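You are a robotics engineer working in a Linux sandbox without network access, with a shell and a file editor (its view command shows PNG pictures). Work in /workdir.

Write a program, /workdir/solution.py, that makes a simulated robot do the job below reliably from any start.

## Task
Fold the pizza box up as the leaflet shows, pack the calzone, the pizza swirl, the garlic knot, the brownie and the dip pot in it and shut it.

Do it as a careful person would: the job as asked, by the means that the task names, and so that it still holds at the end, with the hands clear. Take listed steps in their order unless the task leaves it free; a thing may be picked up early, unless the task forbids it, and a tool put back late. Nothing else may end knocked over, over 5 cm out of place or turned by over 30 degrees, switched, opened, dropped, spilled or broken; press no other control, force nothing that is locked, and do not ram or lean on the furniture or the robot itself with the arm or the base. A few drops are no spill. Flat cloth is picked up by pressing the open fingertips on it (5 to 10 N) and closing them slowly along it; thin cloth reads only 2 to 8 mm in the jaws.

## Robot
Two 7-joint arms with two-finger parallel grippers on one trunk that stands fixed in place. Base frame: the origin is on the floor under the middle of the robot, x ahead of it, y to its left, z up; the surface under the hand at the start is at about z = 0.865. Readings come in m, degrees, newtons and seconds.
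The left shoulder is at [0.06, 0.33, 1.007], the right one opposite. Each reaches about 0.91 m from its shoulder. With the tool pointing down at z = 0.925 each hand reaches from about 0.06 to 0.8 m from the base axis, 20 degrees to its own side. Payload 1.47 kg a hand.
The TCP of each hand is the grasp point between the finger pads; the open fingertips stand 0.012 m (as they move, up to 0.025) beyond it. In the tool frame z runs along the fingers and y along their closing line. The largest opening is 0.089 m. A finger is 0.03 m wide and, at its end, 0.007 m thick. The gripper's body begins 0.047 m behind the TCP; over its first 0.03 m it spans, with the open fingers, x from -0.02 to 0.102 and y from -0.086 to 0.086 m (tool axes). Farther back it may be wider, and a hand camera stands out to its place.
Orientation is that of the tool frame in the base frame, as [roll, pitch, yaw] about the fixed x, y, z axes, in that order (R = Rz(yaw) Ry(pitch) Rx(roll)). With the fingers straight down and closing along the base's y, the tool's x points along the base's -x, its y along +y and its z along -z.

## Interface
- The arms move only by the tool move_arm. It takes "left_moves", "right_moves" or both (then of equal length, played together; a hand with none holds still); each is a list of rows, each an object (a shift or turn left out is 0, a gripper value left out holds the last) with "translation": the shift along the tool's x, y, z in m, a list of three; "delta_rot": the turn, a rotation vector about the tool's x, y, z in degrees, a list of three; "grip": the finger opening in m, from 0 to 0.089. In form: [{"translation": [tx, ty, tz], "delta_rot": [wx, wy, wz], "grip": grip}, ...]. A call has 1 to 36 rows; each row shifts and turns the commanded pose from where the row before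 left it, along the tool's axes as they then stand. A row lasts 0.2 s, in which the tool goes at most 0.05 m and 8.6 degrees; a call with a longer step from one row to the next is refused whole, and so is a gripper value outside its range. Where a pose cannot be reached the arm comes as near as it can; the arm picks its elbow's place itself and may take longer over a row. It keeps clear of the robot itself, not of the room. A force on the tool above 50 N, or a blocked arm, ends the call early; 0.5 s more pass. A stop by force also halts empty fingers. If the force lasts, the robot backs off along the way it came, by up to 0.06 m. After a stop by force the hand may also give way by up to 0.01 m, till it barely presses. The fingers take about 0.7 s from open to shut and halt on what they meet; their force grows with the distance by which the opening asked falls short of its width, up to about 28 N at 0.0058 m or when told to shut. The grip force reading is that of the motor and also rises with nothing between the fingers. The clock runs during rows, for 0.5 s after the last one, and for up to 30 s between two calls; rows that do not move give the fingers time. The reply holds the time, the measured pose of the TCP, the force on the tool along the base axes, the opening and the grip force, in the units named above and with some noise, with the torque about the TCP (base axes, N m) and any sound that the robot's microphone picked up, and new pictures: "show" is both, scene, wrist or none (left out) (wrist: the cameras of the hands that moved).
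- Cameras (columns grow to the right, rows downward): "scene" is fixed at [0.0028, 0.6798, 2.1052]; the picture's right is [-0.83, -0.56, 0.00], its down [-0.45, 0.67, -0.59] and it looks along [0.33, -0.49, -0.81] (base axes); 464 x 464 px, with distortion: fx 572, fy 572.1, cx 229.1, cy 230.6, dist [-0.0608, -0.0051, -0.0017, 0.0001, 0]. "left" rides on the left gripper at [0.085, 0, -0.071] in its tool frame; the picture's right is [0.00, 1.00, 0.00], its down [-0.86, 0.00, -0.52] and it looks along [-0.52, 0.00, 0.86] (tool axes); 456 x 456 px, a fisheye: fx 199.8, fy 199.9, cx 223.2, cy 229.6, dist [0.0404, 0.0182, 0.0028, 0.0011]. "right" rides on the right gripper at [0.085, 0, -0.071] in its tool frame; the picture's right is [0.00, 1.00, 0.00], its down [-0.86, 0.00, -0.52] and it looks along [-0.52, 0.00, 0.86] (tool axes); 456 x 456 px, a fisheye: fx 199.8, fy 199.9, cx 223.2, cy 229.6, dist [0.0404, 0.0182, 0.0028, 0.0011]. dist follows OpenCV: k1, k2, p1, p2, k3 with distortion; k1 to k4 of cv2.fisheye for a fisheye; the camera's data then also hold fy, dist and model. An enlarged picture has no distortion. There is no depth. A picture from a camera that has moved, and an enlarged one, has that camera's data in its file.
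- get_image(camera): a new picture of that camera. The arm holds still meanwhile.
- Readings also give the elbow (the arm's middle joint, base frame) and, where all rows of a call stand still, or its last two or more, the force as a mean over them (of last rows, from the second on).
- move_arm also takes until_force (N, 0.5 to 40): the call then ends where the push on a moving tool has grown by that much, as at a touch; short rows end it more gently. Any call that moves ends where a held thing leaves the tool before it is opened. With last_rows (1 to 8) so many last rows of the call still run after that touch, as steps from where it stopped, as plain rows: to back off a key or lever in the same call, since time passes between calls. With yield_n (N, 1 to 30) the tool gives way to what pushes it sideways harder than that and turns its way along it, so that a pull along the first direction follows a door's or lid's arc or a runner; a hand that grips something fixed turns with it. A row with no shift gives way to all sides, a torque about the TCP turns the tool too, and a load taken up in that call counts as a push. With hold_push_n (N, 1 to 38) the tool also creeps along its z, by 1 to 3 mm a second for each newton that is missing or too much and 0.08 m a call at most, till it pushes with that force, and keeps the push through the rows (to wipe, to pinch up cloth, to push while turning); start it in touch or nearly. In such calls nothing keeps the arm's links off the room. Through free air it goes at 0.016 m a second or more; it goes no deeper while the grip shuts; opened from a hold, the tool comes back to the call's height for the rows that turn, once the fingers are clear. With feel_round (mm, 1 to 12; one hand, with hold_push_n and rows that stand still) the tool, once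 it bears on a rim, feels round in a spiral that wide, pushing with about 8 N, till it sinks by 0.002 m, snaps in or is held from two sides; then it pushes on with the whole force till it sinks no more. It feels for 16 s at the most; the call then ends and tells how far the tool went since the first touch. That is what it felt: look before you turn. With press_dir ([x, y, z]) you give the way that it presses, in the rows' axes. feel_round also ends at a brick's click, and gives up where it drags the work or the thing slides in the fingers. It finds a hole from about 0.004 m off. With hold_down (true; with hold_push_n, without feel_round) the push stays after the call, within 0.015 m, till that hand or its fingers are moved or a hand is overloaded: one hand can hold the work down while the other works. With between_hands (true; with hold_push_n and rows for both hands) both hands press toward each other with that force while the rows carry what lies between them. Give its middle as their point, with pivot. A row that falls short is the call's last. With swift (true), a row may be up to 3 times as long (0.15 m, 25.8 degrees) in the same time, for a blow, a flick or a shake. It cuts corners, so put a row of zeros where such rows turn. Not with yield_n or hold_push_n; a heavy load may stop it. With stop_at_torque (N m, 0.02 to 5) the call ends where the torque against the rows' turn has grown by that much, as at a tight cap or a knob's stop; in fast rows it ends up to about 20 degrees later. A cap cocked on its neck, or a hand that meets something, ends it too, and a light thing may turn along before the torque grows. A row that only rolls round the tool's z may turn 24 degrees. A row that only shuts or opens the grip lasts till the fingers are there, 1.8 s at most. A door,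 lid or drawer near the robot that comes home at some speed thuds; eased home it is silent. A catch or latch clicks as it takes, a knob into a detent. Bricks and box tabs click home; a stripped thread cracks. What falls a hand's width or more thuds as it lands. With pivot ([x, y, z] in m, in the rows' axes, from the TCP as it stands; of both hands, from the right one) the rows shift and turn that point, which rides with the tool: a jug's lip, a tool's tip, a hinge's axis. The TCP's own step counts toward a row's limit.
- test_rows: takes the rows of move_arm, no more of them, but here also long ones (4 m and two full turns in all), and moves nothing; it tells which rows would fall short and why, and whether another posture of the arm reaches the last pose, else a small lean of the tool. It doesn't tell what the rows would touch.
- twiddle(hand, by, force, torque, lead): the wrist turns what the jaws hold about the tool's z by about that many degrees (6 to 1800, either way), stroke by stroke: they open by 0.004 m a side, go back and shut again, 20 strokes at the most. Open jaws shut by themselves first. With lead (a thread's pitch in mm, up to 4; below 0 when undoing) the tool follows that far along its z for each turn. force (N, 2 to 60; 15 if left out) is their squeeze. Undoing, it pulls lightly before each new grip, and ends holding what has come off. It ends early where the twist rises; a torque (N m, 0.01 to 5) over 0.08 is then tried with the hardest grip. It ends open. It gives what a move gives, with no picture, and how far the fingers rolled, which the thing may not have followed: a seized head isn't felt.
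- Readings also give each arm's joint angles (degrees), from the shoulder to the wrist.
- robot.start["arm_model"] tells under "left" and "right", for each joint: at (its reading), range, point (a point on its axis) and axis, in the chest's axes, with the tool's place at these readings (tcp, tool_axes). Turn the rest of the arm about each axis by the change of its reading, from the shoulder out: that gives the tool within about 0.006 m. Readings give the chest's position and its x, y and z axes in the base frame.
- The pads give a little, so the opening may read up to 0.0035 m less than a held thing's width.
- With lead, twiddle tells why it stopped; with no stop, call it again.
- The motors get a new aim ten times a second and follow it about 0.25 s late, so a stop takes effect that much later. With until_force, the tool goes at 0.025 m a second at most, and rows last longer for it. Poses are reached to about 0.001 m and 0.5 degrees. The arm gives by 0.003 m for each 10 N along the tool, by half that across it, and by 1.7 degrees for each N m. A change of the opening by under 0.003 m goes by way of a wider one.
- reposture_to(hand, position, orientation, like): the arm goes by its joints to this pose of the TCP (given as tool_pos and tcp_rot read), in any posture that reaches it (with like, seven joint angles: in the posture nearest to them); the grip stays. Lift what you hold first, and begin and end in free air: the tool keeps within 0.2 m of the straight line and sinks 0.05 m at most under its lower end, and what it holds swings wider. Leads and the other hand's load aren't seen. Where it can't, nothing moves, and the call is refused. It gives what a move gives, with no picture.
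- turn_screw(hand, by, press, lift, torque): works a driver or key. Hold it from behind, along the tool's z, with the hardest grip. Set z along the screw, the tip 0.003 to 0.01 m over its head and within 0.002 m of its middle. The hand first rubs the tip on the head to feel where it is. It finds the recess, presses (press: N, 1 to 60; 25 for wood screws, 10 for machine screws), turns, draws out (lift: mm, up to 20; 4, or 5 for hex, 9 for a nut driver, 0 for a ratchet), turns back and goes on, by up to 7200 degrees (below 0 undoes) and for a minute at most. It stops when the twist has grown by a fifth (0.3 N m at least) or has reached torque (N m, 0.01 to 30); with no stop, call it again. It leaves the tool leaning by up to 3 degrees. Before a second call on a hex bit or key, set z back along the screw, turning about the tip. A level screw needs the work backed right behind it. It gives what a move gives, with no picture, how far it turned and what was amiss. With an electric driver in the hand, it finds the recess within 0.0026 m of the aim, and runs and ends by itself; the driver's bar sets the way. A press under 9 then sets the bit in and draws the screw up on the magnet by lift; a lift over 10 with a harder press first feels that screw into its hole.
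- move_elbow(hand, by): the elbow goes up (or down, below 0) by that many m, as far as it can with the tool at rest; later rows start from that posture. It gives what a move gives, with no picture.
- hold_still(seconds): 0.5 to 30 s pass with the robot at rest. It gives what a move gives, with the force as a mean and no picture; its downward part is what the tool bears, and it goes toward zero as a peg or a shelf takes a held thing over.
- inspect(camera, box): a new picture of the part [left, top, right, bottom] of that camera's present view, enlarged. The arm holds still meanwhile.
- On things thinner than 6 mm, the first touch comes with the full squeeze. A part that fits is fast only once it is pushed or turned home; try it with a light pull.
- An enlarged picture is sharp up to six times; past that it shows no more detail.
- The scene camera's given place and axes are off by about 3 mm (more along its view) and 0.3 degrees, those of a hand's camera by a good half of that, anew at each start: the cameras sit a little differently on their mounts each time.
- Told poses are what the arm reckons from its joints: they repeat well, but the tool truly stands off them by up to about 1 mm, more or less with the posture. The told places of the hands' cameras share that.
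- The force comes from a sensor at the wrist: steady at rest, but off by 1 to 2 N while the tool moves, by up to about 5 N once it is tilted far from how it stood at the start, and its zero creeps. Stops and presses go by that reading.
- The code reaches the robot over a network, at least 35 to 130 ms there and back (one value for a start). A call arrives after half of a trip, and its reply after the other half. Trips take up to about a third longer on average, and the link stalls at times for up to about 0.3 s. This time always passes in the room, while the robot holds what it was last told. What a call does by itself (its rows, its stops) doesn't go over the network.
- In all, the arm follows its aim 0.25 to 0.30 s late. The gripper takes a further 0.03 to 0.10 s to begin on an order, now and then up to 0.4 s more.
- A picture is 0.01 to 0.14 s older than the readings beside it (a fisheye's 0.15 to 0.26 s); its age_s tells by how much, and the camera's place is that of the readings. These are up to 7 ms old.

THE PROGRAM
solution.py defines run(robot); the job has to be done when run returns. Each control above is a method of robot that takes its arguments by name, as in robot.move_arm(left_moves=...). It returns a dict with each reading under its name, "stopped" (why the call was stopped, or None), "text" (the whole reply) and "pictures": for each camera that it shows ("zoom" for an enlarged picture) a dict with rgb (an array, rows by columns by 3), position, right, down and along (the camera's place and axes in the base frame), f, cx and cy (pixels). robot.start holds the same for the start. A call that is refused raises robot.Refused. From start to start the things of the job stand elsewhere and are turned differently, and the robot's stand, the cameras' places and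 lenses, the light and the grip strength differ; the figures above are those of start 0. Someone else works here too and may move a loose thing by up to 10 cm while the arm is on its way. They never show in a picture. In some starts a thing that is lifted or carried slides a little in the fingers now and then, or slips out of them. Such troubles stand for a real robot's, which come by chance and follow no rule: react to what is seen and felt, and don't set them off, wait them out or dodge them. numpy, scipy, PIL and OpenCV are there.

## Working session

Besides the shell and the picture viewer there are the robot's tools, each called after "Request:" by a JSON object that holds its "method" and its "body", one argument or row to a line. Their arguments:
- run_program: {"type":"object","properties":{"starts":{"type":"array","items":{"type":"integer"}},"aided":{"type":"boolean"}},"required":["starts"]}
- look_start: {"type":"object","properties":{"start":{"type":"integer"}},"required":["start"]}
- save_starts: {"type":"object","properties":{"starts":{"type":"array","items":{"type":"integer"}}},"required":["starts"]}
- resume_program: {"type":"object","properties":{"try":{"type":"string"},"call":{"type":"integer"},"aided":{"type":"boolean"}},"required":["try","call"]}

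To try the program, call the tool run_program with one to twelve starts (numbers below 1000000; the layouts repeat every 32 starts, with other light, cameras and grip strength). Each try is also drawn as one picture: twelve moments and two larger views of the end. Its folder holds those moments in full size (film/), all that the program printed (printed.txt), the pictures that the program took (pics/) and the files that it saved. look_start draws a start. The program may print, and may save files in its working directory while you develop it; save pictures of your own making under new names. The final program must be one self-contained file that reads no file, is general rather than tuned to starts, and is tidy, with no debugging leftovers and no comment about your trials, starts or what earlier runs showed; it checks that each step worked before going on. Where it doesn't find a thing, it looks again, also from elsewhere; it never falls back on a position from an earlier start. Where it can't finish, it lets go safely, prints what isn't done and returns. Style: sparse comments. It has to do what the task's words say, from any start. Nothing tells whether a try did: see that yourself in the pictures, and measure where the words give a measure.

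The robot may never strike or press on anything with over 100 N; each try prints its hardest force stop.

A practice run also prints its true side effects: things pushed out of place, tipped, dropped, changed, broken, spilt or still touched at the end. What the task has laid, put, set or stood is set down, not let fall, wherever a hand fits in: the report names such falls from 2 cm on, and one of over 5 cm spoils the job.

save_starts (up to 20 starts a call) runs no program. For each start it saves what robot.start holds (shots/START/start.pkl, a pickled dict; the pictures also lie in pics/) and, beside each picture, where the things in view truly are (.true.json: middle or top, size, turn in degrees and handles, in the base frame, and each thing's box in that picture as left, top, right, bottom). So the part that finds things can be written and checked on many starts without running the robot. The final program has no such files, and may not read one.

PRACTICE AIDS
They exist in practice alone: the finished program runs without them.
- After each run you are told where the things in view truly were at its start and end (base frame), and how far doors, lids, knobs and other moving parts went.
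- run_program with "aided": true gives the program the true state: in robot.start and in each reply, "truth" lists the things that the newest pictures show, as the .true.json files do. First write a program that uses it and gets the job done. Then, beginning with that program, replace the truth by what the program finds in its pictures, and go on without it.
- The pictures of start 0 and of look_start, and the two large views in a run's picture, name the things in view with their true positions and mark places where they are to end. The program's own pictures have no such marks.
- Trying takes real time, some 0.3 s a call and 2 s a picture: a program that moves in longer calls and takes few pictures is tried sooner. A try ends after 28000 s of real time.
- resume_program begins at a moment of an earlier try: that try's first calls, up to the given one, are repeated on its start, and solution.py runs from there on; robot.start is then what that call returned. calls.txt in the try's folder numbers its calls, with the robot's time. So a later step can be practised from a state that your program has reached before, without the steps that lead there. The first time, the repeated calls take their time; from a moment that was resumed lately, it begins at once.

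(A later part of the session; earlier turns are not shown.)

Request:
{"method": "run_program", "body": {
  "starts": [5,12,20,30,23,28,7,0],
  "aided": true
}}

```text
start 5: the program ran to its end; ended at 600 s after 271 calls; force stops 0; side effects: none; picture: runs/045_start5/film.png
truly, at the start (base frame, m): pizza box middle [0.434, -0.132, 0.866], turned -77.0 degrees; calzone middle [0.344, 0.267, 0.888], turned 5.0 degrees; pizza box inside top [0.436, -0.132, 0.868], turned -77.0 degrees; pizza swirl middle [0.387, 0.114, 0.886], turned -85.0 degrees; garlic knot middle [0.305, 0.115, 0.888], turned -85.0 degrees; brownie middle [0.304, 0.193, 0.887], turned -85.0 degrees; dip pot middle [0.386, 0.194, 0.888], turned -85.0 degrees; serving board middle [0.344, 0.193, 0.871], turned -89.0 degrees; pizza box left side middle [0.409, -0.025, 0.866], turned to 0.0 degrees (shut 90.0, open 0.0); slice of bread middle [0.595, 0.29, 0.893], turned -80.0 degrees; pizza box left front ear middle [0.295, -0.052, 0.866], turned to -0.0 degrees (shut 90.0, open 0.0); pizza box front wall middle [0.322, -0.159, 0.866], turned to -0.0 degrees (shut 90.0, open 0.0); pizza box wall top middle [0.295, -0.165, 0.866], turned to -0.0 degrees (shut 90.0, open 0.0); pizza box inner wall middle [0.269, -0.171, 0.866], turned to 0.0 degrees (shut 90.0, open 0.0); pizza box left back ear middle [0.521, 0.001, 0.866], turned to 0.0 degrees (shut 90.0, open 0.0); pizza box back wall middle [0.547, -0.106, 0.866], turned to -0.0 degrees (shut 90.0, open 0.0)
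truly, at the end (base frame, m): pizza box right lid wing middle [0.464, -0.181, 0.894], turned to 94.7 degrees (shut 90.0, open 0.0); pizza box left lid wing middle [0.47, -0.019, 0.894], turned to 92.4 degrees (shut 90.0, open 0.0); pizza box right side middle [0.459, -0.187, 0.891], turned to 89.9 degrees (shut 90.0, open 0.0); pizza box left side middle [0.465, -0.014, 0.891], turned to 91.5 degrees (shut 90.0, open 0.0); pizza box lid middle [0.469, -0.101, 0.912], turned to 93.8 degrees (shut 90.0, open 0.0); pizza box wall top middle [0.374, -0.097, 0.915], turned to 82.3 degrees (shut 90.0, open 0.0); pizza box back wall middle [0.555, -0.104, 0.891], turned to 87.5 degrees (shut 90.0, open 0.0); pizza box lid flap middle [0.382, -0.097, 0.891], turned to 85.9 degrees (shut 90.0, open 0.0); pizza box inner wall middle [0.378, -0.097, 0.892], turned to 96.8 degrees (shut 90.0, open 0.0); pizza box front wall middle [0.371, -0.097, 0.891], turned to 89.5 degrees (shut 90.0, open 0.0); serving board middle [0.344, 0.193, 0.871], turned -89.0 degrees; slice of bread middle [0.595, 0.29, 0.893], turned -80.0 degrees; wooden board middle [0.685, 0.27, 0.876], turned -2.0 degrees; bread roll middle [0.745, 0.26, 0.91]
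truly, parts that move: pizza box left side turns from 90 (shut) to 0 (open) degrees: 0 at the start, 0 to 157.5 on the way, 91.5 at the end; pizza box left front ear turns from 90 (shut) to 0 (open) degrees: -0 at the start, -68 to 159.8 on the way, 89.6 at the end; pizza box front wall turns from 90 (shut) to 0 (open) degrees: -0 at the start, -0 to 90.4 on the way, 89.5 at the end; pizza box wall top turns from 90 (shut) to 0 (open) degrees: -0 at the start, -0 to 82.6 on the way, 82.3 at the end; pizza box inner wall turns from 90 (shut) to 0 (open) degrees: 0 at the start, 0 to 109.5 on the way, 96.8 at the end; pizza box left back ear turns from 90 (shut) to 0 (open) degrees: 0 at the start, -68 to 154.9 on the way, 89.5 at the end; pizza box back wall turns from 90 (shut) to 0 (open) degrees: -0 at the start, -0.2 to 90.5 on the way, 87.5 at the end; pizza box right side turns from 90 (shut) to 0 (open) degrees: 0 at the start, 0 to 158.4 on the way, 89.9 at the end

start 12: the program ran to its end; ended at 617 s after 276 calls; force stops 0; side effects: none; picture: runs/045_start12/film.png
truly, at the start (base frame, m): pizza box middle [0.551, -0.32, 0.866], turned -75.0 degrees; calzone middle [0.5, 0.07, 0.888], turned 19.0 degrees; pizza box inside top [0.552, -0.32, 0.868], turned -75.0 degrees; pizza swirl middle [0.58, -0.068, 0.886], turned -71.0 degrees; garlic knot middle [0.501, -0.088, 0.888], turned -71.0 degrees; brownie middle [0.48, -0.012, 0.887], turned -71.0 degrees; dip pot middle [0.56, 0.009, 0.888], turned -71.0 degrees; serving board middle [0.519, -0.002, 0.871], turned -75.0 degrees; pizza box left front ear middle [0.409, -0.243, 0.866], turned to -0.0 degrees (shut 90.0, open 0.0); pizza box inner wall middle [0.386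, -0.363, 0.866], turned to -0.0 degrees (shut 90.0, open 0.0); pizza box wall top middle [0.412, -0.356, 0.866], turned to -0.0 degrees (shut 90.0, open 0.0); pizza box front wall middle [0.439, -0.349, 0.866], turned to -0.0 degrees (shut 90.0, open 0.0); pizza box left side middle [0.523, -0.213, 0.866], turned to 0.0 degrees (shut 90.0, open 0.0); pizza box right front ear middle [0.465, -0.457, 0.866], turned to -0.0 degrees (shut 90.0, open 0.0); slice of bread middle [0.745, 0.09, 0.893], turned -80.0 degrees
truly, at the end (base frame, m): pizza box left lid wing middle [0.494, -0.167, 0.894], turned to 94.6 degrees (shut 90.0, open 0.0); pizza box right lid wing middle [0.49, -0.328, 0.894], turned to 94.2 degrees (shut 90.0, open 0.0); pizza box left side middle [0.49, -0.161, 0.891], turned to 89.7 degrees (shut 90.0, open 0.0); pizza box right side middle [0.486, -0.334, 0.891], turned to 89.9 degrees (shut 90.0, open 0.0); pizza box lid middle [0.495, -0.248, 0.913], turned to 93.6 degrees (shut 90.0, open 0.0); pizza box wall top middle [0.399, -0.245, 0.915], turned to 82.6 degrees (shut 90.0, open 0.0); pizza box back wall middle [0.58, -0.25, 0.891], turned to 87.5 degrees (shut 90.0, open 0.0); pizza box lid flap middle [0.408, -0.246, 0.892], turned to 86.1 degrees (shut 90.0, open 0.0); serving board middle [0.519, -0.002, 0.871], turned -75.0 degrees; pizza box inner wall middle [0.403, -0.246, 0.892], turned to 96.5 degrees (shut 90.0, open 0.0); pizza box front wall middle [0.396, -0.245, 0.891], turned to 89.4 degrees (shut 90.0, open 0.0); slice of bread middle [0.745, 0.09, 0.893], turned -80.0 degrees; wooden board middle [0.835, 0.07, 0.876], turned -2.0 degrees
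truly, parts that move: pizza box left front ear turns from 90 (shut) to 0 (open) degrees: -0 at the start, -41.6 to 155.9 on the way, 89.6 at the end; pizza box inner wall turns from 90 (shut) to 0 (open) degrees: -0 at the start, -0 to 108.4 on the way, 96.5 at the end; pizza box wall top turns from 90 (shut) to 0 (open) degrees: -0 at the start, -0 to 91.2 on the way, 82.6 at the end; pizza box front wall turns from 90 (shut) to 0 (open) degrees: -0 at the start, -0.1 to 90.5 on the way, 89.4 at the end; pizza box left side turns from 90 (shut) to 0 (open) degrees: 0 at the start, 0 to 150.1 on the way, 89.7 at the end; pizza box right front ear turns from 90 (shut) to 0 (open) degrees: -0 at the start, -69.5 to 155.5 on the way, 89.6 at the end; pizza box right side turns from 90 (shut) to 0 (open) degrees: 0 at the start, 0 to 158 on the way, 89.9 at the end; pizza box right back ear turns from 90 (shut) to 0 (open) degrees: 0 at the start, -69.5 to 154 on the way, 89.4 at the end

start 20: the program ran to its end; ended at 694 s after 343 calls; force stops 0; side effects: none; picture: runs/045_start20/film.png
truly, at the start (base frame, m): pizza box middle [0.366, -0.21, 0.866], turned -99.0 degrees; calzone middle [0.386, -0.01, 0.888], turned -178.0 degrees; pizza box inside top [0.368, -0.21, 0.868], turned -99.0 degrees; pizza swirl middle [0.349, 0.144, 0.886], turned 92.0 degrees; garlic knot middle [0.43, 0.14, 0.888], turned 92.0 degrees; brownie middle [0.428, 0.062, 0.887], turned 92.0 degrees; dip pot middle [0.346, 0.064, 0.888], turned 92.0 degrees; pizza box left side middle [0.383, -0.101, 0.866], turned to 0.0 degrees (shut 90.0, open 0.0); serving board middle [0.388, 0.063, 0.871], turned 88.0 degrees; pizza box left front ear middle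 [0.267, -0.083, 0.866], turned to -0.0 degrees (shut 90.0, open 0.0); pizza box left back ear middle [0.497, -0.118, 0.866], turned to 0.0 degrees (shut 90.0, open 0.0); pizza box front wall middle [0.252, -0.193, 0.866], turned to -0.0 degrees (shut 90.0, open 0.0); pizza box back wall middle [0.481, -0.228, 0.866], turned to -0.0 degrees (shut 90.0, open 0.0); pizza box wall top middle [0.225, -0.188, 0.866], turned to -0.0 degrees (shut 90.0, open 0.0); pizza box inner wall middle [0.198, -0.184, 0.866], turned to -0.0 degrees (shut 90.0, open 0.0); pizza box right side middle [0.35, -0.32, 0.866], turned to 0.0 degrees (shut 90.0, open 0.0)
truly, at the end (base frame, m): pizza box left lid wing middle [0.446, -0.111, 0.894], turned to 94.8 degrees (shut 90.0, open 0.0); pizza box right lid wing middle [0.442, -0.273, 0.894], turned to 93.4 degrees (shut 90.0, open 0.0); pizza box left side middle [0.442, -0.105, 0.891], turned to 90.1 degrees (shut 90.0, open 0.0); pizza box right side middle [0.437, -0.278, 0.891], turned to 90.4 degrees (shut 90.0, open 0.0); pizza box lid middle [0.447, -0.192, 0.913], turned to 93.7 degrees (shut 90.0, open 0.0); pizza box wall top middle [0.351, -0.189, 0.915], turned to 83.5 degrees (shut 90.0, open 0.0); pizza box back wall middle [0.532, -0.194, 0.891], turned to 87.5 degrees (shut 90.0, open 0.0); pizza box lid flap middle [0.359, -0.189, 0.891], turned to 86.0 degrees (shut 90.0, open 0.0); pizza box inner wall middle [0.355, -0.189, 0.892], turned to 95.6 degrees (shut 90.0, open 0.0); pizza box front wall middle [0.348, -0.189, 0.891], turned to 89.4 degrees (shut 90.0, open 0.0); serving board middle [0.388, 0.063, 0.871], turned 88.0 degrees; slice of bread middle [0.595, 0.09, 0.893], turned -80.0 degrees; wooden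 board middle [0.685, 0.07, 0.876], turned -2.0 degrees; bread roll middle [0.745, 0.06, 0.91]; toaster browning dial middle [0.642, 0.27, 0.903], turned to 100.0 degrees (shut 0.0, open 250.0)
truly, parts that move: pizza box left side turns from 90 (shut) to 0 (open) degrees: 0 at the start, 0 to 158 on the way, 90.1 at the end; pizza box left front ear turns from 90 (shut) to 0 (open) degrees: -0 at the start, -69.5 to 156.7 on the way, 89.6 at the end; pizza box left back ear turns from 90 (shut) to 0 (open) degrees: 0 at the start, -69.5 to 154.9 on the way, 89.4 at the end; pizza box front wall turns from 90 (shut) to 0 (open) degrees: -0 at the start, -0 to 90.5 on the way, 89.4 at the end; pizza box back wall turns from 90 (shut) to 0 (open) degrees: -0 at the start, -0.3 to 90.1 on the way, 87.5 at the end; pizza box wall top turns from 90 (shut) to 0 (open) degrees: -0 at the start, -0 to 94.1 on the way, 83.5 at the end; pizza box inner wall turns from 90 (shut) to 0 (open) degrees: -0 at the start, -0 to 109.1 on the way, 95.6 at the end; pizza box right side turns from 90 (shut) to 0 (open) degrees: 0 at the start, 0 to 158 on the way, 90.4 at the end

start 30: the program ran to its end; ended at 607 s after 272 calls; force stops 0; side effects: none; picture: runs/045_start30/film.png
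truly, at the start (base frame, m): pizza box middle [0.592, -0.263, 0.866], turned -110.0 degrees; calzone middle [0.591, 0.225, 0.888], turned -16.0 degrees; pizza box inside top [0.594, -0.264, 0.868], turned -110.0 degrees; pizza swirl middle [0.577, 0.066, 0.886], turned -106.0 degrees; garlic knot middle [0.5, 0.097, 0.888], turned -106.0 degrees; brownie middle [0.528, 0.17, 0.887], turned -106.0 degrees; dip pot middle [0.605, 0.141, 0.888], turned -106.0 degrees; pizza box inner wall middle [0.433, -0.205, 0.866], turned to -0.0 degrees (shut 90.0, open 0.0); serving board middle [0.565, 0.156, 0.871], turned -110.0 degrees; pizza box wall top middle [0.458, -0.214, 0.866], turned to -0.0 degrees (shut 90.0, open 0.0); pizza box front wall middle [0.484, -0.224, 0.866], turned to -0.0 degrees (shut 90.0, open 0.0); pizza box left front ear middle [0.52, -0.119, 0.866], turned to -0.0 degrees (shut 90.0, open 0.0); pizza box right front ear middle [0.444, -0.327, 0.866], turned to -0.0 degrees (shut 90.0, open 0.0); pizza box left side middle [0.631, -0.16, 0.866], turned to 0.0 degrees (shut 90.0, open 0.0); pizza box right side middle [0.554, -0.367, 0.866], turned to 0.0 degrees (shut 90.0, open 0.0)
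truly, at the end (base frame, m): pizza box right lid wing middle [0.538, -0.255, 0.893], turned to 95.9 degrees (shut 90.0, open 0.0); pizza box left lid wing middle [0.55, -0.095, 0.893], turned to 95.0 degrees (shut 90.0, open 0.0); pizza box right side middle [0.533, -0.261, 0.891], turned to 91.1 degrees (shut 90.0, open 0.0); pizza box left side middle [0.546, -0.089, 0.891], turned to 90.4 degrees (shut 90.0, open 0.0); pizza box lid middle [0.547, -0.176, 0.912], turned to 94.3 degrees (shut 90.0, open 0.0); pizza box wall top middle [0.451, -0.168, 0.915], turned to 86.2 degrees (shut 90.0, open 0.0); pizza box back wall middle [0.632, -0.182, 0.891], turned to 87.5 degrees (shut 90.0, open 0.0); pizza box lid flap middle [0.46, -0.169, 0.889], turned to 85.3 degrees (shut 90.0, open 0.0); pizza box inner wall middle [0.455, -0.169, 0.891], turned to 92.9 degrees (shut 90.0, open 0.0); pizza box front wall middle [0.448, -0.168, 0.891], turned to 89.4 degrees (shut 90.0, open 0.0); serving board middle [0.565, 0.156, 0.871], turned -110.0 degrees; slice of bread middle [0.795, 0.09, 0.893], turned -80.0 degrees; wooden board middle [0.885, 0.07, 0.876], turned -2.0 degrees; bread roll middle [0.945, 0.06, 0.91]
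truly, parts that move: pizza box inner wall turns from 90 (shut) to 0 (open) degrees: -0 at the start, -0 to 109.3 on the way, 92.9 at the end; pizza box wall top turns from 90 (shut) to 0 (open) degrees: -0 at the start, -0 to 87.5 on the way, 86.2 at the end; pizza box front wall turns from 90 (shut) to 0 (open) degrees: -0 at the start, -0.2 to 90.3 on the way, 89.4 at the end; pizza box left front ear turns from 90 (shut) to 0 (open) degrees: -0 at the start, -69.5 to 157.1 on the way, 89.6 at the end; pizza box right front ear turns from 90 (shut) to 0 (open) degrees: -0 at the start, -66 to 160.1 on the way, 89.6 at the end; pizza box left side turns from 90 (shut) to 0 (open) degrees: 0 at the start, 0 to 158 on the way, 90.4 at the end; pizza box right side turns from 90 (shut) to 0 (open) degrees: 0 at the start, 0 to 157 on the way, 91.1 at the end; pizza box left back ear turns from 90 (shut) to 0 (open) degrees: 0 at the start, -69.4 to 151.7 on the way, 89.4 at the end

start 23: the program ran to its end; ended at 327 s after 123 calls; force stops 0; side effects: pizza front is still touched; pizza roll is still touched; pizza inner is still touched; picture: runs/045_start23/film.png
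truly, at the start (base frame, m): pizza box middle [0.561, -0.266, 0.866], turned -105.0 degrees; calzone middle [0.495, 0.188, 0.888], turned 22.0 degrees; pizza box inside top [0.562, -0.266, 0.868], turned -105.0 degrees; pizza swirl middle [0.583, 0.055, 0.886], turned -68.0 degrees; garlic knot middle [0.505, 0.031, 0.888], turned -68.0 degrees; brownie middle [0.48, 0.105, 0.887], turned -68.0 degrees; dip pot middle [0.558, 0.131, 0.888], turned -68.0 degrees; pizza box inner wall middle [0.396, -0.222, 0.866], turned to -0.0 degrees (shut 90.0, open 0.0); pizza box wall top middle [0.422, -0.229, 0.866], turned to -0.0 degrees (shut 90.0, open 0.0); pizza box front wall middle [0.449, -0.236, 0.866], turned to -0.0 degrees (shut 90.0, open 0.0); pizza box left front ear middle [0.475, -0.129, 0.866], turned to -0.0 degrees (shut 90.0, open 0.0); pizza box right front ear middle [0.419, -0.342, 0.866], turned to -0.0 degrees (shut 90.0, open 0.0); serving board middle [0.518, 0.118, 0.871], turned -72.0 degrees; pizza box left side middle [0.589, -0.159, 0.866], turned to 0.0 degrees (shut 90.0, open 0.0); pizza box right side middle [0.532, -0.373, 0.866], turned to 0.0 degrees (shut 90.0, open 0.0)
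truly, at the end (base frame, m): pizza box middle [0.642, -0.118, 1.027], turned -101.0 degrees; calzone middle [0.495, 0.188, 0.888], turned 22.0 degrees; pizza box inside top [0.644, -0.118, 1.027], turned -101.0 degrees; pizza swirl middle [0.583, 0.055, 0.886], turned -68.0 degrees; garlic knot middle [0.505, 0.031, 0.888], turned -68.0 degrees; brownie middle [0.48, 0.105, 0.887], turned -68.0 degrees; dip pot middle [0.558, 0.131, 0.888], turned -68.0 degrees; pizza box inner wall middle [0.562, -0.101, 1.118], turned to 97.7 degrees (shut 90.0, open 0.0); pizza box wall top middle [0.539, -0.096, 1.114], turned to 19.4 degrees (shut 90.0, open 0.0); pizza box front wall middle [0.551, -0.099, 1.09], turned to 34.4 degrees (shut 90.0, open 0.0); pizza box left front ear middle [0.586, -0.048, 1.088], turned to 87.9 degrees (shut 90.0, open 0.0); pizza box right front ear middle [0.563, -0.159, 1.088], turned to 88.1 degrees (shut 90.0, open 0.0); pizza box left side middle [0.669, -0.036, 1.047], turned to 91.6 degrees (shut 90.0, open 0.0); pizza box right side middle [0.635, -0.204, 1.049], turned to 91.8 degrees (shut 90.0, open 0.0); pizza box left back ear middle [0.742, -0.078, 1.006], turned to 86.8 degrees (shut 90.0, open 0.0); pizza box right back ear middle [0.718, -0.193, 1.007], turned to 88.3 degrees (shut 90.0, open 0.0)
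truly, parts that move: pizza box inner wall turns from 90 (shut) to 0 (open) degrees: -0 at the start, -0 to 113.7 on the way, 97.7 at the end; pizza box wall top turns from 90 (shut) to 0 (open) degrees: -0 at the start, -0 to 92.6 on the way, 19.4 at the end; pizza box front wall turns from 90 (shut) to 0 (open) degrees: -0 at the start, -0 to 90.5 on the way, 34.4 at the end; pizza box left front ear turns from 90 (shut) to 0 (open) degrees: -0 at the start, -64 to 157.7 on the way, 87.9 at the end; pizza box right front ear turns from 90 (shut) to 0 (open) degrees: -0 at the start, -68.2 to 156.5 on the way, 88.1 at the end; pizza box left side turns from 90 (shut) to 0 (open) degrees: 0 at the start, 0 to 156.5 on the way, 91.6 at the end; pizza box right side turns from 90 (shut) to 0 (open) degrees: 0 at the start, 0 to 157.6 on the way, 91.8 at the end; pizza box left back ear turns from 90 (shut) to 0 (open) degrees: 0 at the start, -64 to 153.1 on the way, 86.8 at the end

start 28: the program ran to its end; ended at 640 s after 278 calls; force stops 0; side effects: none; picture: runs/045_start28/film.png
truly, at the start (base frame, m): pizza box middle [0.569, -0.313, 0.866], turned -61.0 degrees; calzone middle [0.465, 0.085, 0.888], turned 1.0 degrees; pizza box inside top [0.571, -0.313, 0.868], turned -61.0 degrees; pizza swirl middle [0.5, -0.07, 0.886], turned -89.0 degrees; garlic knot middle [0.418, -0.065, 0.888], turned -89.0 degrees; brownie middle [0.422, 0.013, 0.887], turned -89.0 degrees; dip pot middle [0.504, 0.009, 0.888], turned -89.0 degrees; pizza box left front ear middle [0.414, -0.272, 0.866], turned to -0.0 degrees (shut 90.0, open 0.0); serving board middle [0.462, 0.011, 0.871], turned -93.0 degrees; pizza box left side middle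 [0.517, -0.216, 0.866], turned to 0.0 degrees (shut 90.0, open 0.0); pizza box wall top middle [0.444, -0.382, 0.866], turned to -0.0 degrees (shut 90.0, open 0.0); pizza box front wall middle [0.468, -0.369, 0.866], turned to -0.0 degrees (shut 90.0, open 0.0); pizza box inner wall middle [0.42, -0.395, 0.866], turned to 0.0 degrees (shut 90.0, open 0.0); pizza box left back ear middle [0.618, -0.161, 0.866], turned to 0.0 degrees (shut 90.0, open 0.0); slice of bread middle [0.695, 0.09, 0.893], turned -80.0 degrees; pizza box right front ear middle [0.519, -0.467, 0.866], turned to -0.0 degrees (shut 90.0, open 0.0)
truly, at the end (base frame, m): pizza box right lid wing middle [0.434, -0.3, 0.893], turned to 94.7 degrees (shut 90.0, open 0.0); pizza box left lid wing middle [0.442, -0.139, 0.893], turned to 92.3 degrees (shut 90.0, open 0.0); pizza box right side middle [0.43, -0.306, 0.891], turned to 89.7 degrees (shut 90.0, open 0.0); pizza box left side middle [0.438, -0.133, 0.891], turned to 89.8 degrees (shut 90.0, open 0.0); pizza box lid middle [0.441, -0.22, 0.912], turned to 94.3 degrees (shut 90.0, open 0.0); pizza box wall top middle [0.345, -0.215, 0.915], turned to 83.4 degrees (shut 90.0, open 0.0); pizza box back wall middle [0.526, -0.224, 0.891], turned to 87.5 degrees (shut 90.0, open 0.0); serving board middle [0.462, 0.011, 0.871], turned -93.0 degrees; pizza box inner wall middle [0.349, -0.216, 0.892], turned to 95.7 degrees (shut 90.0, open 0.0); pizza box front wall middle [0.342, -0.215, 0.891], turned to 89.4 degrees (shut 90.0, open 0.0); slice of bread middle [0.695, 0.09, 0.893], turned -80.0 degrees; wooden board middle [0.785, 0.07, 0.876], turned -2.0 degrees
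truly, parts that move: pizza box left front ear turns from 90 (shut) to 0 (open) degrees: -0 at the start, -60.2 to 156 on the way, 89.6 at the end; pizza box left side turns from 90 (shut) to 0 (open) degrees: 0 at the start, 0 to 155.2 on the way, 89.8 at the end; pizza box wall top turns from 90 (shut) to 0 (open) degrees: -0 at the start, -0 to 93.4 on the way, 83.4 at the end; pizza box front wall turns from 90 (shut) to 0 (open) degrees: -0 at the start, -0 to 90.5 on the way, 89.4 at the end; pizza box inner wall turns from 90 (shut) to 0 (open) degrees: 0 at the start, 0 to 110.2 on the way, 95.7 at the end; pizza box left back ear turns from 90 (shut) to 0 (open) degrees: 0 at the start, -60.2 to 154.7 on the way, 89.4 at the end; pizza box right front ear turns from 90 (shut) to 0 (open) degrees: -0 at the start, -46.2 to 156.9 on the way, 89.6 at the end; pizza box right side turns from 90 (shut) to 0 (open) degrees: 0 at the start, 0 to 151.4 on the way, 89.7 at the end

start 7: the program ran to its end; ended at 623 s after 273 calls; force stops 0; side effects: none; picture: runs/045_start7/film.png
truly, at the start (base frame, m): pizza box middle [0.4, -0.161, 0.866], turned -59.0 degrees; calzone middle [0.393, 0.297, 0.888], turned 2.0 degrees; pizza box inside top [0.401, -0.16, 0.868], turned -59.0 degrees; pizza swirl middle [0.428, 0.141, 0.886], turned -88.0 degrees; garlic knot middle [0.347, 0.146, 0.888], turned -88.0 degrees; brownie middle [0.35, 0.224, 0.887], turned -88.0 degrees; dip pot middle [0.432, 0.221, 0.888], turned -88.0 degrees; pizza box left side middle [0.343, -0.066, 0.866], turned to 0.0 degrees (shut 90.0, open 0.0); pizza box left back ear middle [0.441, -0.007, 0.866], turned to 0.0 degrees (shut 90.0, open 0.0);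 pizza box left front ear middle [0.242, -0.127, 0.866], turned to -0.0 degrees (shut 90.0, open 0.0); serving board middle [0.39, 0.223, 0.871], turned -92.0 degrees; pizza box back wall middle [0.499, -0.101, 0.866], turned to -0.0 degrees (shut 90.0, open 0.0); pizza box front wall middle [0.301, -0.221, 0.866], turned to -0.0 degrees (shut 90.0, open 0.0); pizza box wall top middle [0.277, -0.235, 0.866], turned to -0.0 degrees (shut 90.0, open 0.0); pizza box inner wall middle [0.254, -0.249, 0.866], turned to -0.0 degrees (shut 90.0, open 0.0); pizza box left lid wing middle [0.544, 0.044, 0.866], turned to 0.0 degrees (shut 90.0, open 0.0)
truly, at the end (base frame, m): pizza box left lid wing middle [0.434, -0.071, 0.893], turned to 94.0 degrees (shut 90.0, open 0.0); pizza box right lid wing middle [0.431, -0.232, 0.894], turned to 95.8 degrees (shut 90.0, open 0.0); pizza box left side middle [0.43, -0.065, 0.891], turned to 89.9 degrees (shut 90.0, open 0.0); pizza box right side middle [0.427, -0.238, 0.891], turned to 90.2 degrees (shut 90.0, open 0.0); pizza box lid middle [0.435, -0.152, 0.912], turned to 94.0 degrees (shut 90.0, open 0.0); pizza box wall top middle [0.34, -0.15, 0.915], turned to 86.4 degrees (shut 90.0, open 0.0); pizza box back wall middle [0.521, -0.153, 0.891], turned to 87.5 degrees (shut 90.0, open 0.0); pizza box lid flap middle [0.348, -0.15, 0.89], turned to 85.7 degrees (shut 90.0, open 0.0); pizza box inner wall middle [0.344, -0.15, 0.891], turned to 92.7 degrees (shut 90.0, open 0.0); pizza box front wall middle [0.337, -0.149, 0.891], turned to 89.4 degrees (shut 90.0, open 0.0); serving board middle [0.39, 0.223, 0.871], turned -92.0 degrees; slice of bread middle [0.595, 0.24, 0.893], turned -80.0 degrees; wooden board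 middle [0.685, 0.22, 0.876], turned -2.0 degrees; bread roll middle [0.745, 0.21, 0.91]
truly, parts that move: pizza box left side turns from 90 (shut) to 0 (open) degrees: 0 at the start, 0 to 157.7 on the way, 89.9 at the end; pizza box left back ear turns from 90 (shut) to 0 (open) degrees: 0 at the start, -68.5 to 153.2 on the way, 89.4 at the end; pizza box left front ear turns from 90 (shut) to 0 (open) degrees: -0 at the start, -68.6 to 153.8 on the way, 89.6 at the end; pizza box back wall turns from 90 (shut) to 0 (open) degrees: -0 at the start, -0.2 to 90.5 on the way, 87.5 at the end; pizza box front wall turns from 90 (shut) to 0 (open) degrees: -0 at the start, -0 to 90.5 on the way, 89.4 at the end; pizza box wall top turns from 90 (shut) to 0 (open) degrees: -0 at the start, -0 to 92.7 on the way, 86.4 at the end; pizza box inner wall turns from 90 (shut) to 0 (open) degrees: -0 at the start, -0 to 108.6 on the way, 92.7 at the end; pizza box left lid wing turns from 90 (shut) to 0 (open) degrees: 0 at the start, 0 to 158 on the way, 94 at the end

start 0: the program ran to its end; ended at 705 s after 346 calls; force stops 0; side effects: calzone broken; picture: runs/045_start0/film.png
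truly, at the start (base frame, m): pizza box middle [0.454, -0.167, 0.866], turned -86.0 degrees; calzone middle [0.4, 0.377, 0.888], turned 11.0 degrees; pizza box inside top [0.456, -0.167, 0.868], turned -86.0 degrees; pizza swirl middle [0.459, 0.229, 0.886], turned -79.0 degrees; garlic knot middle [0.377, 0.221, 0.888], turned -79.0 degrees; brownie middle [0.368, 0.299, 0.887], turned -79.0 degrees; dip pot middle [0.45, 0.308, 0.888], turned -79.0 degrees; serving board middle [0.408, 0.303, 0.871], turned -83.0 degrees; pizza box left side middle [0.446, -0.056, 0.866], turned to 0.0 degrees (shut 90.0, open 0.0); pizza box left front ear middle [0.329, -0.065, 0.866], turned to -0.0 degrees (shut 90.0, open 0.0); pizza box front wall middle [0.339, -0.175, 0.866], turned to -0.0 degrees (shut 90.0, open 0.0); pizza box wall top middle [0.311, -0.177, 0.866], turned to -0.0 degrees (shut 90.0, open 0.0); pizza box inner wall middle [0.285, -0.179, 0.866], turned to -0.0 degrees (shut 90.0, open 0.0); pizza box left back ear middle [0.561, -0.048, 0.866], turned to 0.0 degrees (shut 90.0, open 0.0); pizza box back wall middle [0.57, -0.159, 0.866], turned to -0.0 degrees (shut 90.0, open 0.0); slice of bread middle [0.645, 0.24, 0.893], turned -80.0 degrees
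truly, at the end (base frame, m): pizza box middle [0.443, -0.148, 0.866], turned -91.0 degrees; calzone middle [0.448, -0.147, 0.879], turned 89.0 degrees; pizza box inside top [0.445, -0.148, 0.868], turned -91.0 degrees; pizza swirl middle [0.497, -0.187, 0.877], turned -80.0 degrees; garlic knot middle [0.399, -0.183, 0.879], turned -78.0 degrees; brownie middle [0.399, -0.112, 0.878], turned -91.0 degrees; dip pot middle [0.499, -0.114, 0.879], turned -80.0 degrees; pizza box right side middle [0.441, -0.234, 0.891], turned to 91.2 degrees (shut 90.0, open 0.0); serving board middle [0.408, 0.303, 0.871], turned -83.0 degrees; pizza box right back ear middle [0.53, -0.209, 0.89], turned to 89.0 degrees (shut 90.0, open 0.0); pizza box left side middle [0.444, -0.061, 0.891], turned to 90.0 degrees (shut 90.0, open 0.0); pizza box wall top middle [0.354, -0.146, 0.915], turned to 83.3 degrees (shut 90.0, open 0.0); pizza box right lid wing middle [0.647, -0.233, 0.947], turned to 93.0 degrees (shut 90.0, open 0.0); pizza box inner wall middle [0.358, -0.146, 0.892], turned to 95.8 degrees (shut 90.0, open 0.0); pizza box front wall middle [0.351, -0.146, 0.891], turned to 89.4 degrees (shut 90.0, open 0.0); pizza box back wall middle [0.556, -0.15, 0.878], turned to 28.1 degrees (shut 90.0, open 0.0)
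truly, parts that move: pizza box left side turns from 90 (shut) to 0 (open) degrees: 0 at the start, 0 to 157.7 on the way, 90 at the end; pizza box left front ear turns from 90 (shut) to 0 (open) degrees: -0 at the start, -68.5 to 153.9 on the way, 89.6 at the end; pizza box front wall turns from 90 (shut) to 0 (open) degrees: -0 at the start, -0 to 90.5 on the way, 89.4 at the end; pizza box wall top turns from 90 (shut) to 0 (open) degrees: -0 at the start, -0 to 92.3 on the way, 83.3 at the end; pizza box inner wall turns from 90 (shut) to 0 (open) degrees: -0 at the start, -0 to 109.5 on the way, 95.8 at the end; pizza box left back ear turns from 90 (shut) to 0 (open) degrees: 0 at the start, -68.5 to 154.2 on the way, 88.7 at the end; pizza box back wall turns from 90 (shut) to 0 (open) degrees: -0 at the start, -0.2 to 84.7 on the way, 28.1 at the end; pizza box right side turns from 90 (shut) to 0 (open) degrees: 0 at the start, 0 to 157.7 on the way, 91.2 at the end
```

View /workdir/runs/045_start12/film.png

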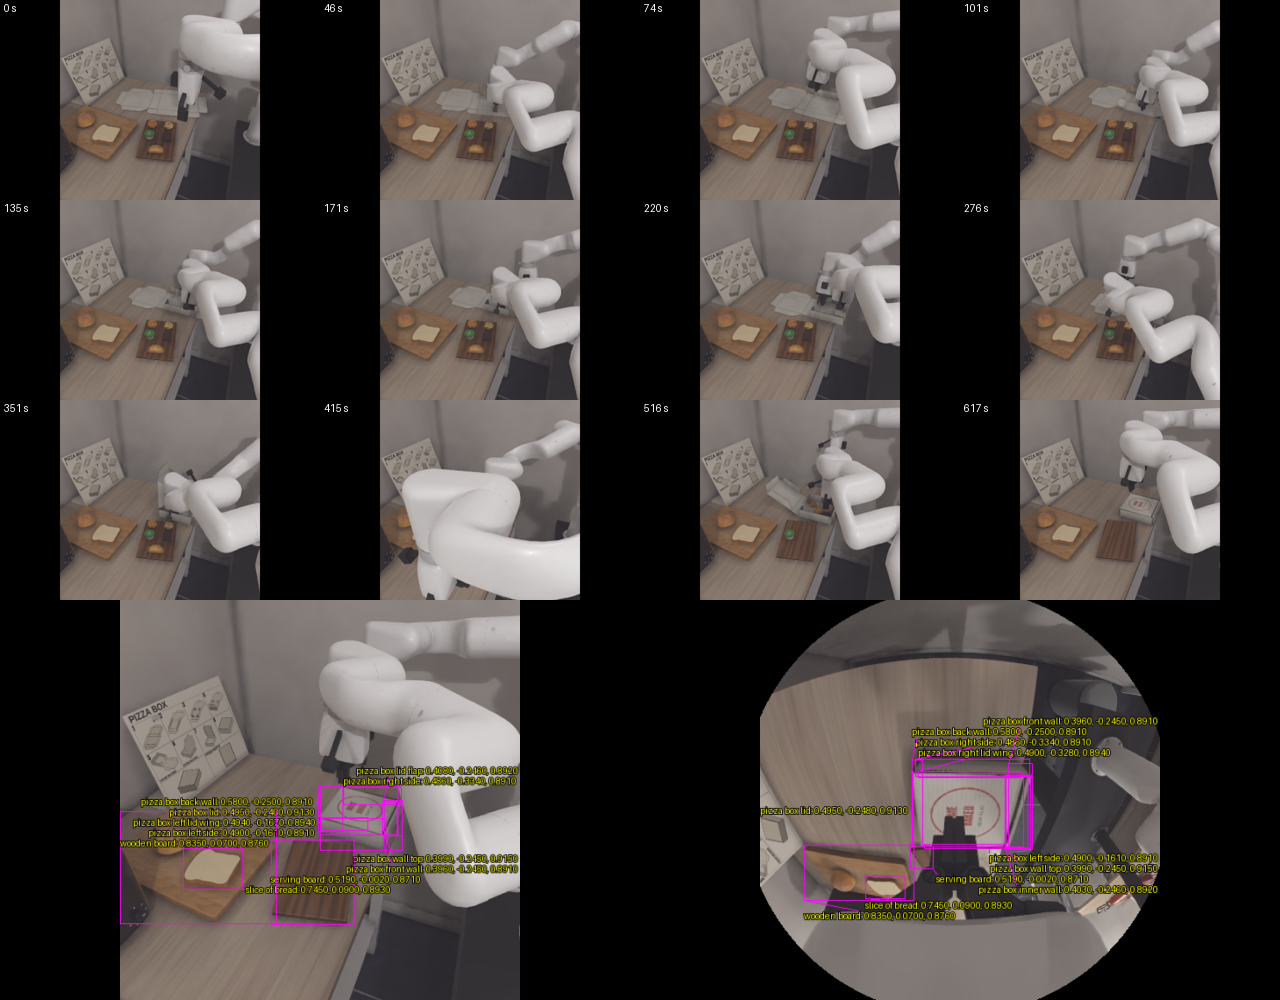

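```bash
cd /workdir; ./log 045 '^(== 17|== 18|   CHECK|END|EXC|[a-z])' 150 | grep -v '^survey' | cut -c1-150; ./st 045_start23 7 60 170
```

```text
/workdir/runs/045_start0
   CHECK FAILED
the calzone is not to be seen
the calzone is not to be seen
   CHECK FAILED
the garlic knot is not to be seen
the garlic knot is not to be seen
== 17 see that all the food is in
the calzone is not to be seen
== 17 see that all the food is in
the calzone is not to be seen
== 17 see that all the food is in
the calzone is not to be seen
/workdir/runs/045_start12
== 17 see that all the food is in
== 18 shut the lid
END {'calzone': ('(3,0,14)', 0), 'pizza swirl': ('(54,-35,12)', 0), 'garlic knot': ('(-43,-36,14)', 0), 'brownie': ('(-48,35,13)', 0), 'dip pot': ('(5
/workdir/runs/045_start20
   CHECK FAILED
   CHECK FAILED
   CHECK FAILED
== 17 see that all the food is in
== 18 shut the lid
END {'calzone': ('(4,1,14)', 0), 'pizza swirl': ('(54,-25,12)', 0), 'garlic knot': ('(-45,-34,14)', 0), 'brownie': ('(-44,38,13)', 0), 'dip pot': ('(5
/workdir/runs/045_start23
   CHECK FAILED
the box is not to be seen
the box is not to be seen
/workdir/runs/045_start28
== 17 see that all the food is in
== 18 shut the lid
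END {'calzone': ('(3,1,14)', 0), 'pizza swirl': ('(55,-36,12)', 0), 'garlic knot': ('(-46,-35,14)', 0), 'brownie': ('(-41,36,13)', 0), 'dip pot': ('(5
/workdir/runs/045_start30
== 17 see that all the food is in
== 18 shut the lid
END {'calzone': ('(3,1,14)', 0), 'pizza swirl': ('(55,-37,12)', 0), 'garlic knot': ('(-45,-36,14)', 0), 'brownie': ('(-45,37,13)', 0), 'dip pot': ('(5
/workdir/runs/045_start5
== 17 see that all the food is in
== 18 shut the lid
END {'calzone': ('(4,-1,14)', 0), 'pizza swirl': ('(54,-36,12)', 0), 'garlic knot': ('(-44,-36,14)', 0), 'brownie': ('(-45,37,13)', 0), 'dip pot': ('(
/workdir/runs/045_start7
== 17 see that all the food is in
== 18 shut the lid
END {'calzone': ('(5,-1,14)', 0), 'pizza swirl': ('(56,-36,12)', 0), 'garlic knot': ('(-44,-37,14)', 0), 'brownie': ('(-45,34,13)', 0), 'dip pot': ('(
== 7 roll the front wall over
#76 t208 L(-219,11,9)a(270,-10,16)F(0,0,0)g0 R(59,-35,12)a(-270,0,-22)F(0,0,0)g0 box(0,0,0)
#77 t209 R(58,-35,7)a(-270,-1,-22)F(0,2,21)g0 box(0,0,0)
#78 t216 L(-135,12,70)a(270,-10,16)F(-2,0,0)g0 fw62 wt9 iw8 box(1,0,0)
#79 t221 L(-59,17,56)a(270,0,12)F(-2,0,4)g0 wt78 iw11 box(1,0,0) d147(54)
#80 t223 L(-79,19,56)a(270,7,10)F(1,0,2)g52 fw81 iw9 box(1,0,0)
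#81 t232 L(-87,19,15)a(270,-1,10)F(2,-1,1)g12 wt70 iw106 box(-1,0,0)
#82 t236 L(-88,19,61)a(270,0,8)F(0,0,0)g0 wt70 iw108 box(-1,0,0) d146(52)
#83 t238 L(-86,18,55)a(271,0,8)F(0,0,1)g0 wt70 iw108 box(-1,-1,0) d149(52) !! touch 
#84 t239 L(-86,19,69)a(270,0,8)F(0,0,0)g0 wt70 iw108 box(-1,-1,0) d145(52)
#85 t240 R(64,-34,23)a(-270,0,-22)F(0,0,0)g0 wt70 iw108 box(0,-1,0) d149(52)
#86 t243 L(21,114,165)a(270,0,4)F(0,0,0)g0 R(20,-115,165)a(-270,0,-4)F(0,0,0)g0 wt70 iw108 box(0,-1,0)
LOOK 88 [ 435.1 -264.5    0.3] m0.65 err [-0.9  0.5  0.3] 
   CHECK FAILED
== 7 roll the front wall over
#89 t247 L(-120,16,84)a(270,-36,9)F(0,0,0)g84 R(60,-36,12)a(-270,0,-22)F(0,0,0)g0 wt70 iw108 box(1,0,0)
#90 t249 R(59,-36,8)a(-269,-1,-22)F(0,2,21)g0 wt70 iw108 box(1,0,0)
#91 t253 L(-76,17,44)a(270,-30,10)F(-1,-1,-1)g60 fw71 wt55 iw64 box(1,0,0)
#92 t260 L(-80,18,20)a(270,-1,10)F(13,-9,1)g46 fw79 wt12 iw114 box(-1,2,0)
#93 t265 L(-85,19,60)a(270,-1,8)F(3,-1,-3)g49 fw62 wt16 iw105 bw11 box(-3,3,1)t10 d147(52)
#94 t266 L(-88,19,40)a(270,0,8)F(0,-2,-3)g49 RF108 fw67 wt17 iw104 bw4 box(-4,2,1)t4 d148(52)
#95 t268 L(-84,19,71)a(270,0,8)F(5,-4,-8)g49 fw56 wt19 iw103 bw14 box(-1,3,1)t14 d145(52)
#96 t269 R(68,-36,30)a(-270,0,-22)F(0,0,-1)g0 fw55 wt19 iw103 bw10 box(-4,2,1)t14
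#97 t271 L(20,114,168)a(269,0,4)F(-1,-1,0)g51 R(20,-115,165)a(-270,0,-4)F(0,0,0)g0 fw49 wt19 box(97,70,-1)t27
#98 t272 L(20,114,168)a(270,0,4)F(0,0,0)g50 R(20,-115,165)a(-270,0,-4)F(0,0,0)g0 fw46 wt22 box(101,67,-1)t28 REPOSTURE (49,29,0,64,0,87,128)(57,29,-11,64,8,84,136)
#101 t277 L(20,114,226)a(270,-1,6)F(0,0,0)g50 R(20,-114,225)a(-270,0,-4)F(0,0,0)g0 fw37 wt22 box(94,62,-1)t36
the box is not to be seen
#104 t289 L(19,115,229)a(270,-1,6)F(0,0,0)g66 fw41 wt28 iw67 box(90,70,-13) !! heard: thud
#105 t290 L(19,115,229)a(270,-1,6)F(0,0,0)g66 fw41 wt28 iw67 box(90,70,-13)
#106 t291 R(20,-114,225)a(-270,0,-4)F(0,0,0)g0 fw41 wt28 iw67 box(90,70,-13)
#107 t292 L(20,116,200)a(270,0,4)F(0,0,0)g0 R(20,-115,200)a(-270,0,-4)F(0,0,0)g0 fw41 wt28 iw67 box(90,70,-13)
LOOK 109 [ 524.3 -194.3  -12.7] m0.64 err [-0.7  0.7  0.3] 
== 7 roll the front wall over
#110 t299 L(-119,16,85)a(257,-33,18)F(0,0,0)g85 R(60,-36,11)a(-283,-5,-22)F(0,0,0)g0 fw41 wt28 iw67 box(1,-1,0)
#111 t300 R(59,-36,8)a(-283,-6,-22)F(2,3,18)g0 fw41 wt28 iw67 box(1,-1,0)
#112 t304 L(-74,18,45)a(257,-27,16)F(-1,1,-1)g60 fw74 wt29 iw67 box(1,-1,0)
#113 t311 L(-83,18,18)a(257,1,10)F(10,-7,0)g48 fw73 wt16 iw106 box(-1,1,0)
#114 t315 L(-87,19,59)a(257,2,8)F(2,-3,-6)g50 fw54 wt24 iw98 bw12 box(0,2,0)t11
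#115 t317 L(-87,19,40)a(257,2,8)F(0,-2,-4)g50 fw64 wt21 bw5 box(-1,2,0)t5
#116 t318 L(-86,19,69)a(257,1,8)F(4,-4,-7)g50 fw49 wt24 iw99 bw15 box(1,1,0)t15
#117 t319 R(65,-33,27)a(-283,-5,-21)F(0,0,0)g0 fw48 wt25 iw99 bw10 box(2,2,1)t15
#118 t322 L(19,117,167)a(257,-3,7)F(0,0,0)g50 R(21,-115,166)a(-283,-1,-4)F(0,0,0)g0 fw41 wt25 iw98 box(125,77,1)t20
#121 t326 L(20,116,227)a(257,-7,10)F(0,0,0)g50 R(21,-115,226)a(-283,-1,-4)F(0,0,0)g0 fw34 wt19 iw98 box(117,76,2)t27
the box is not to be seen
```

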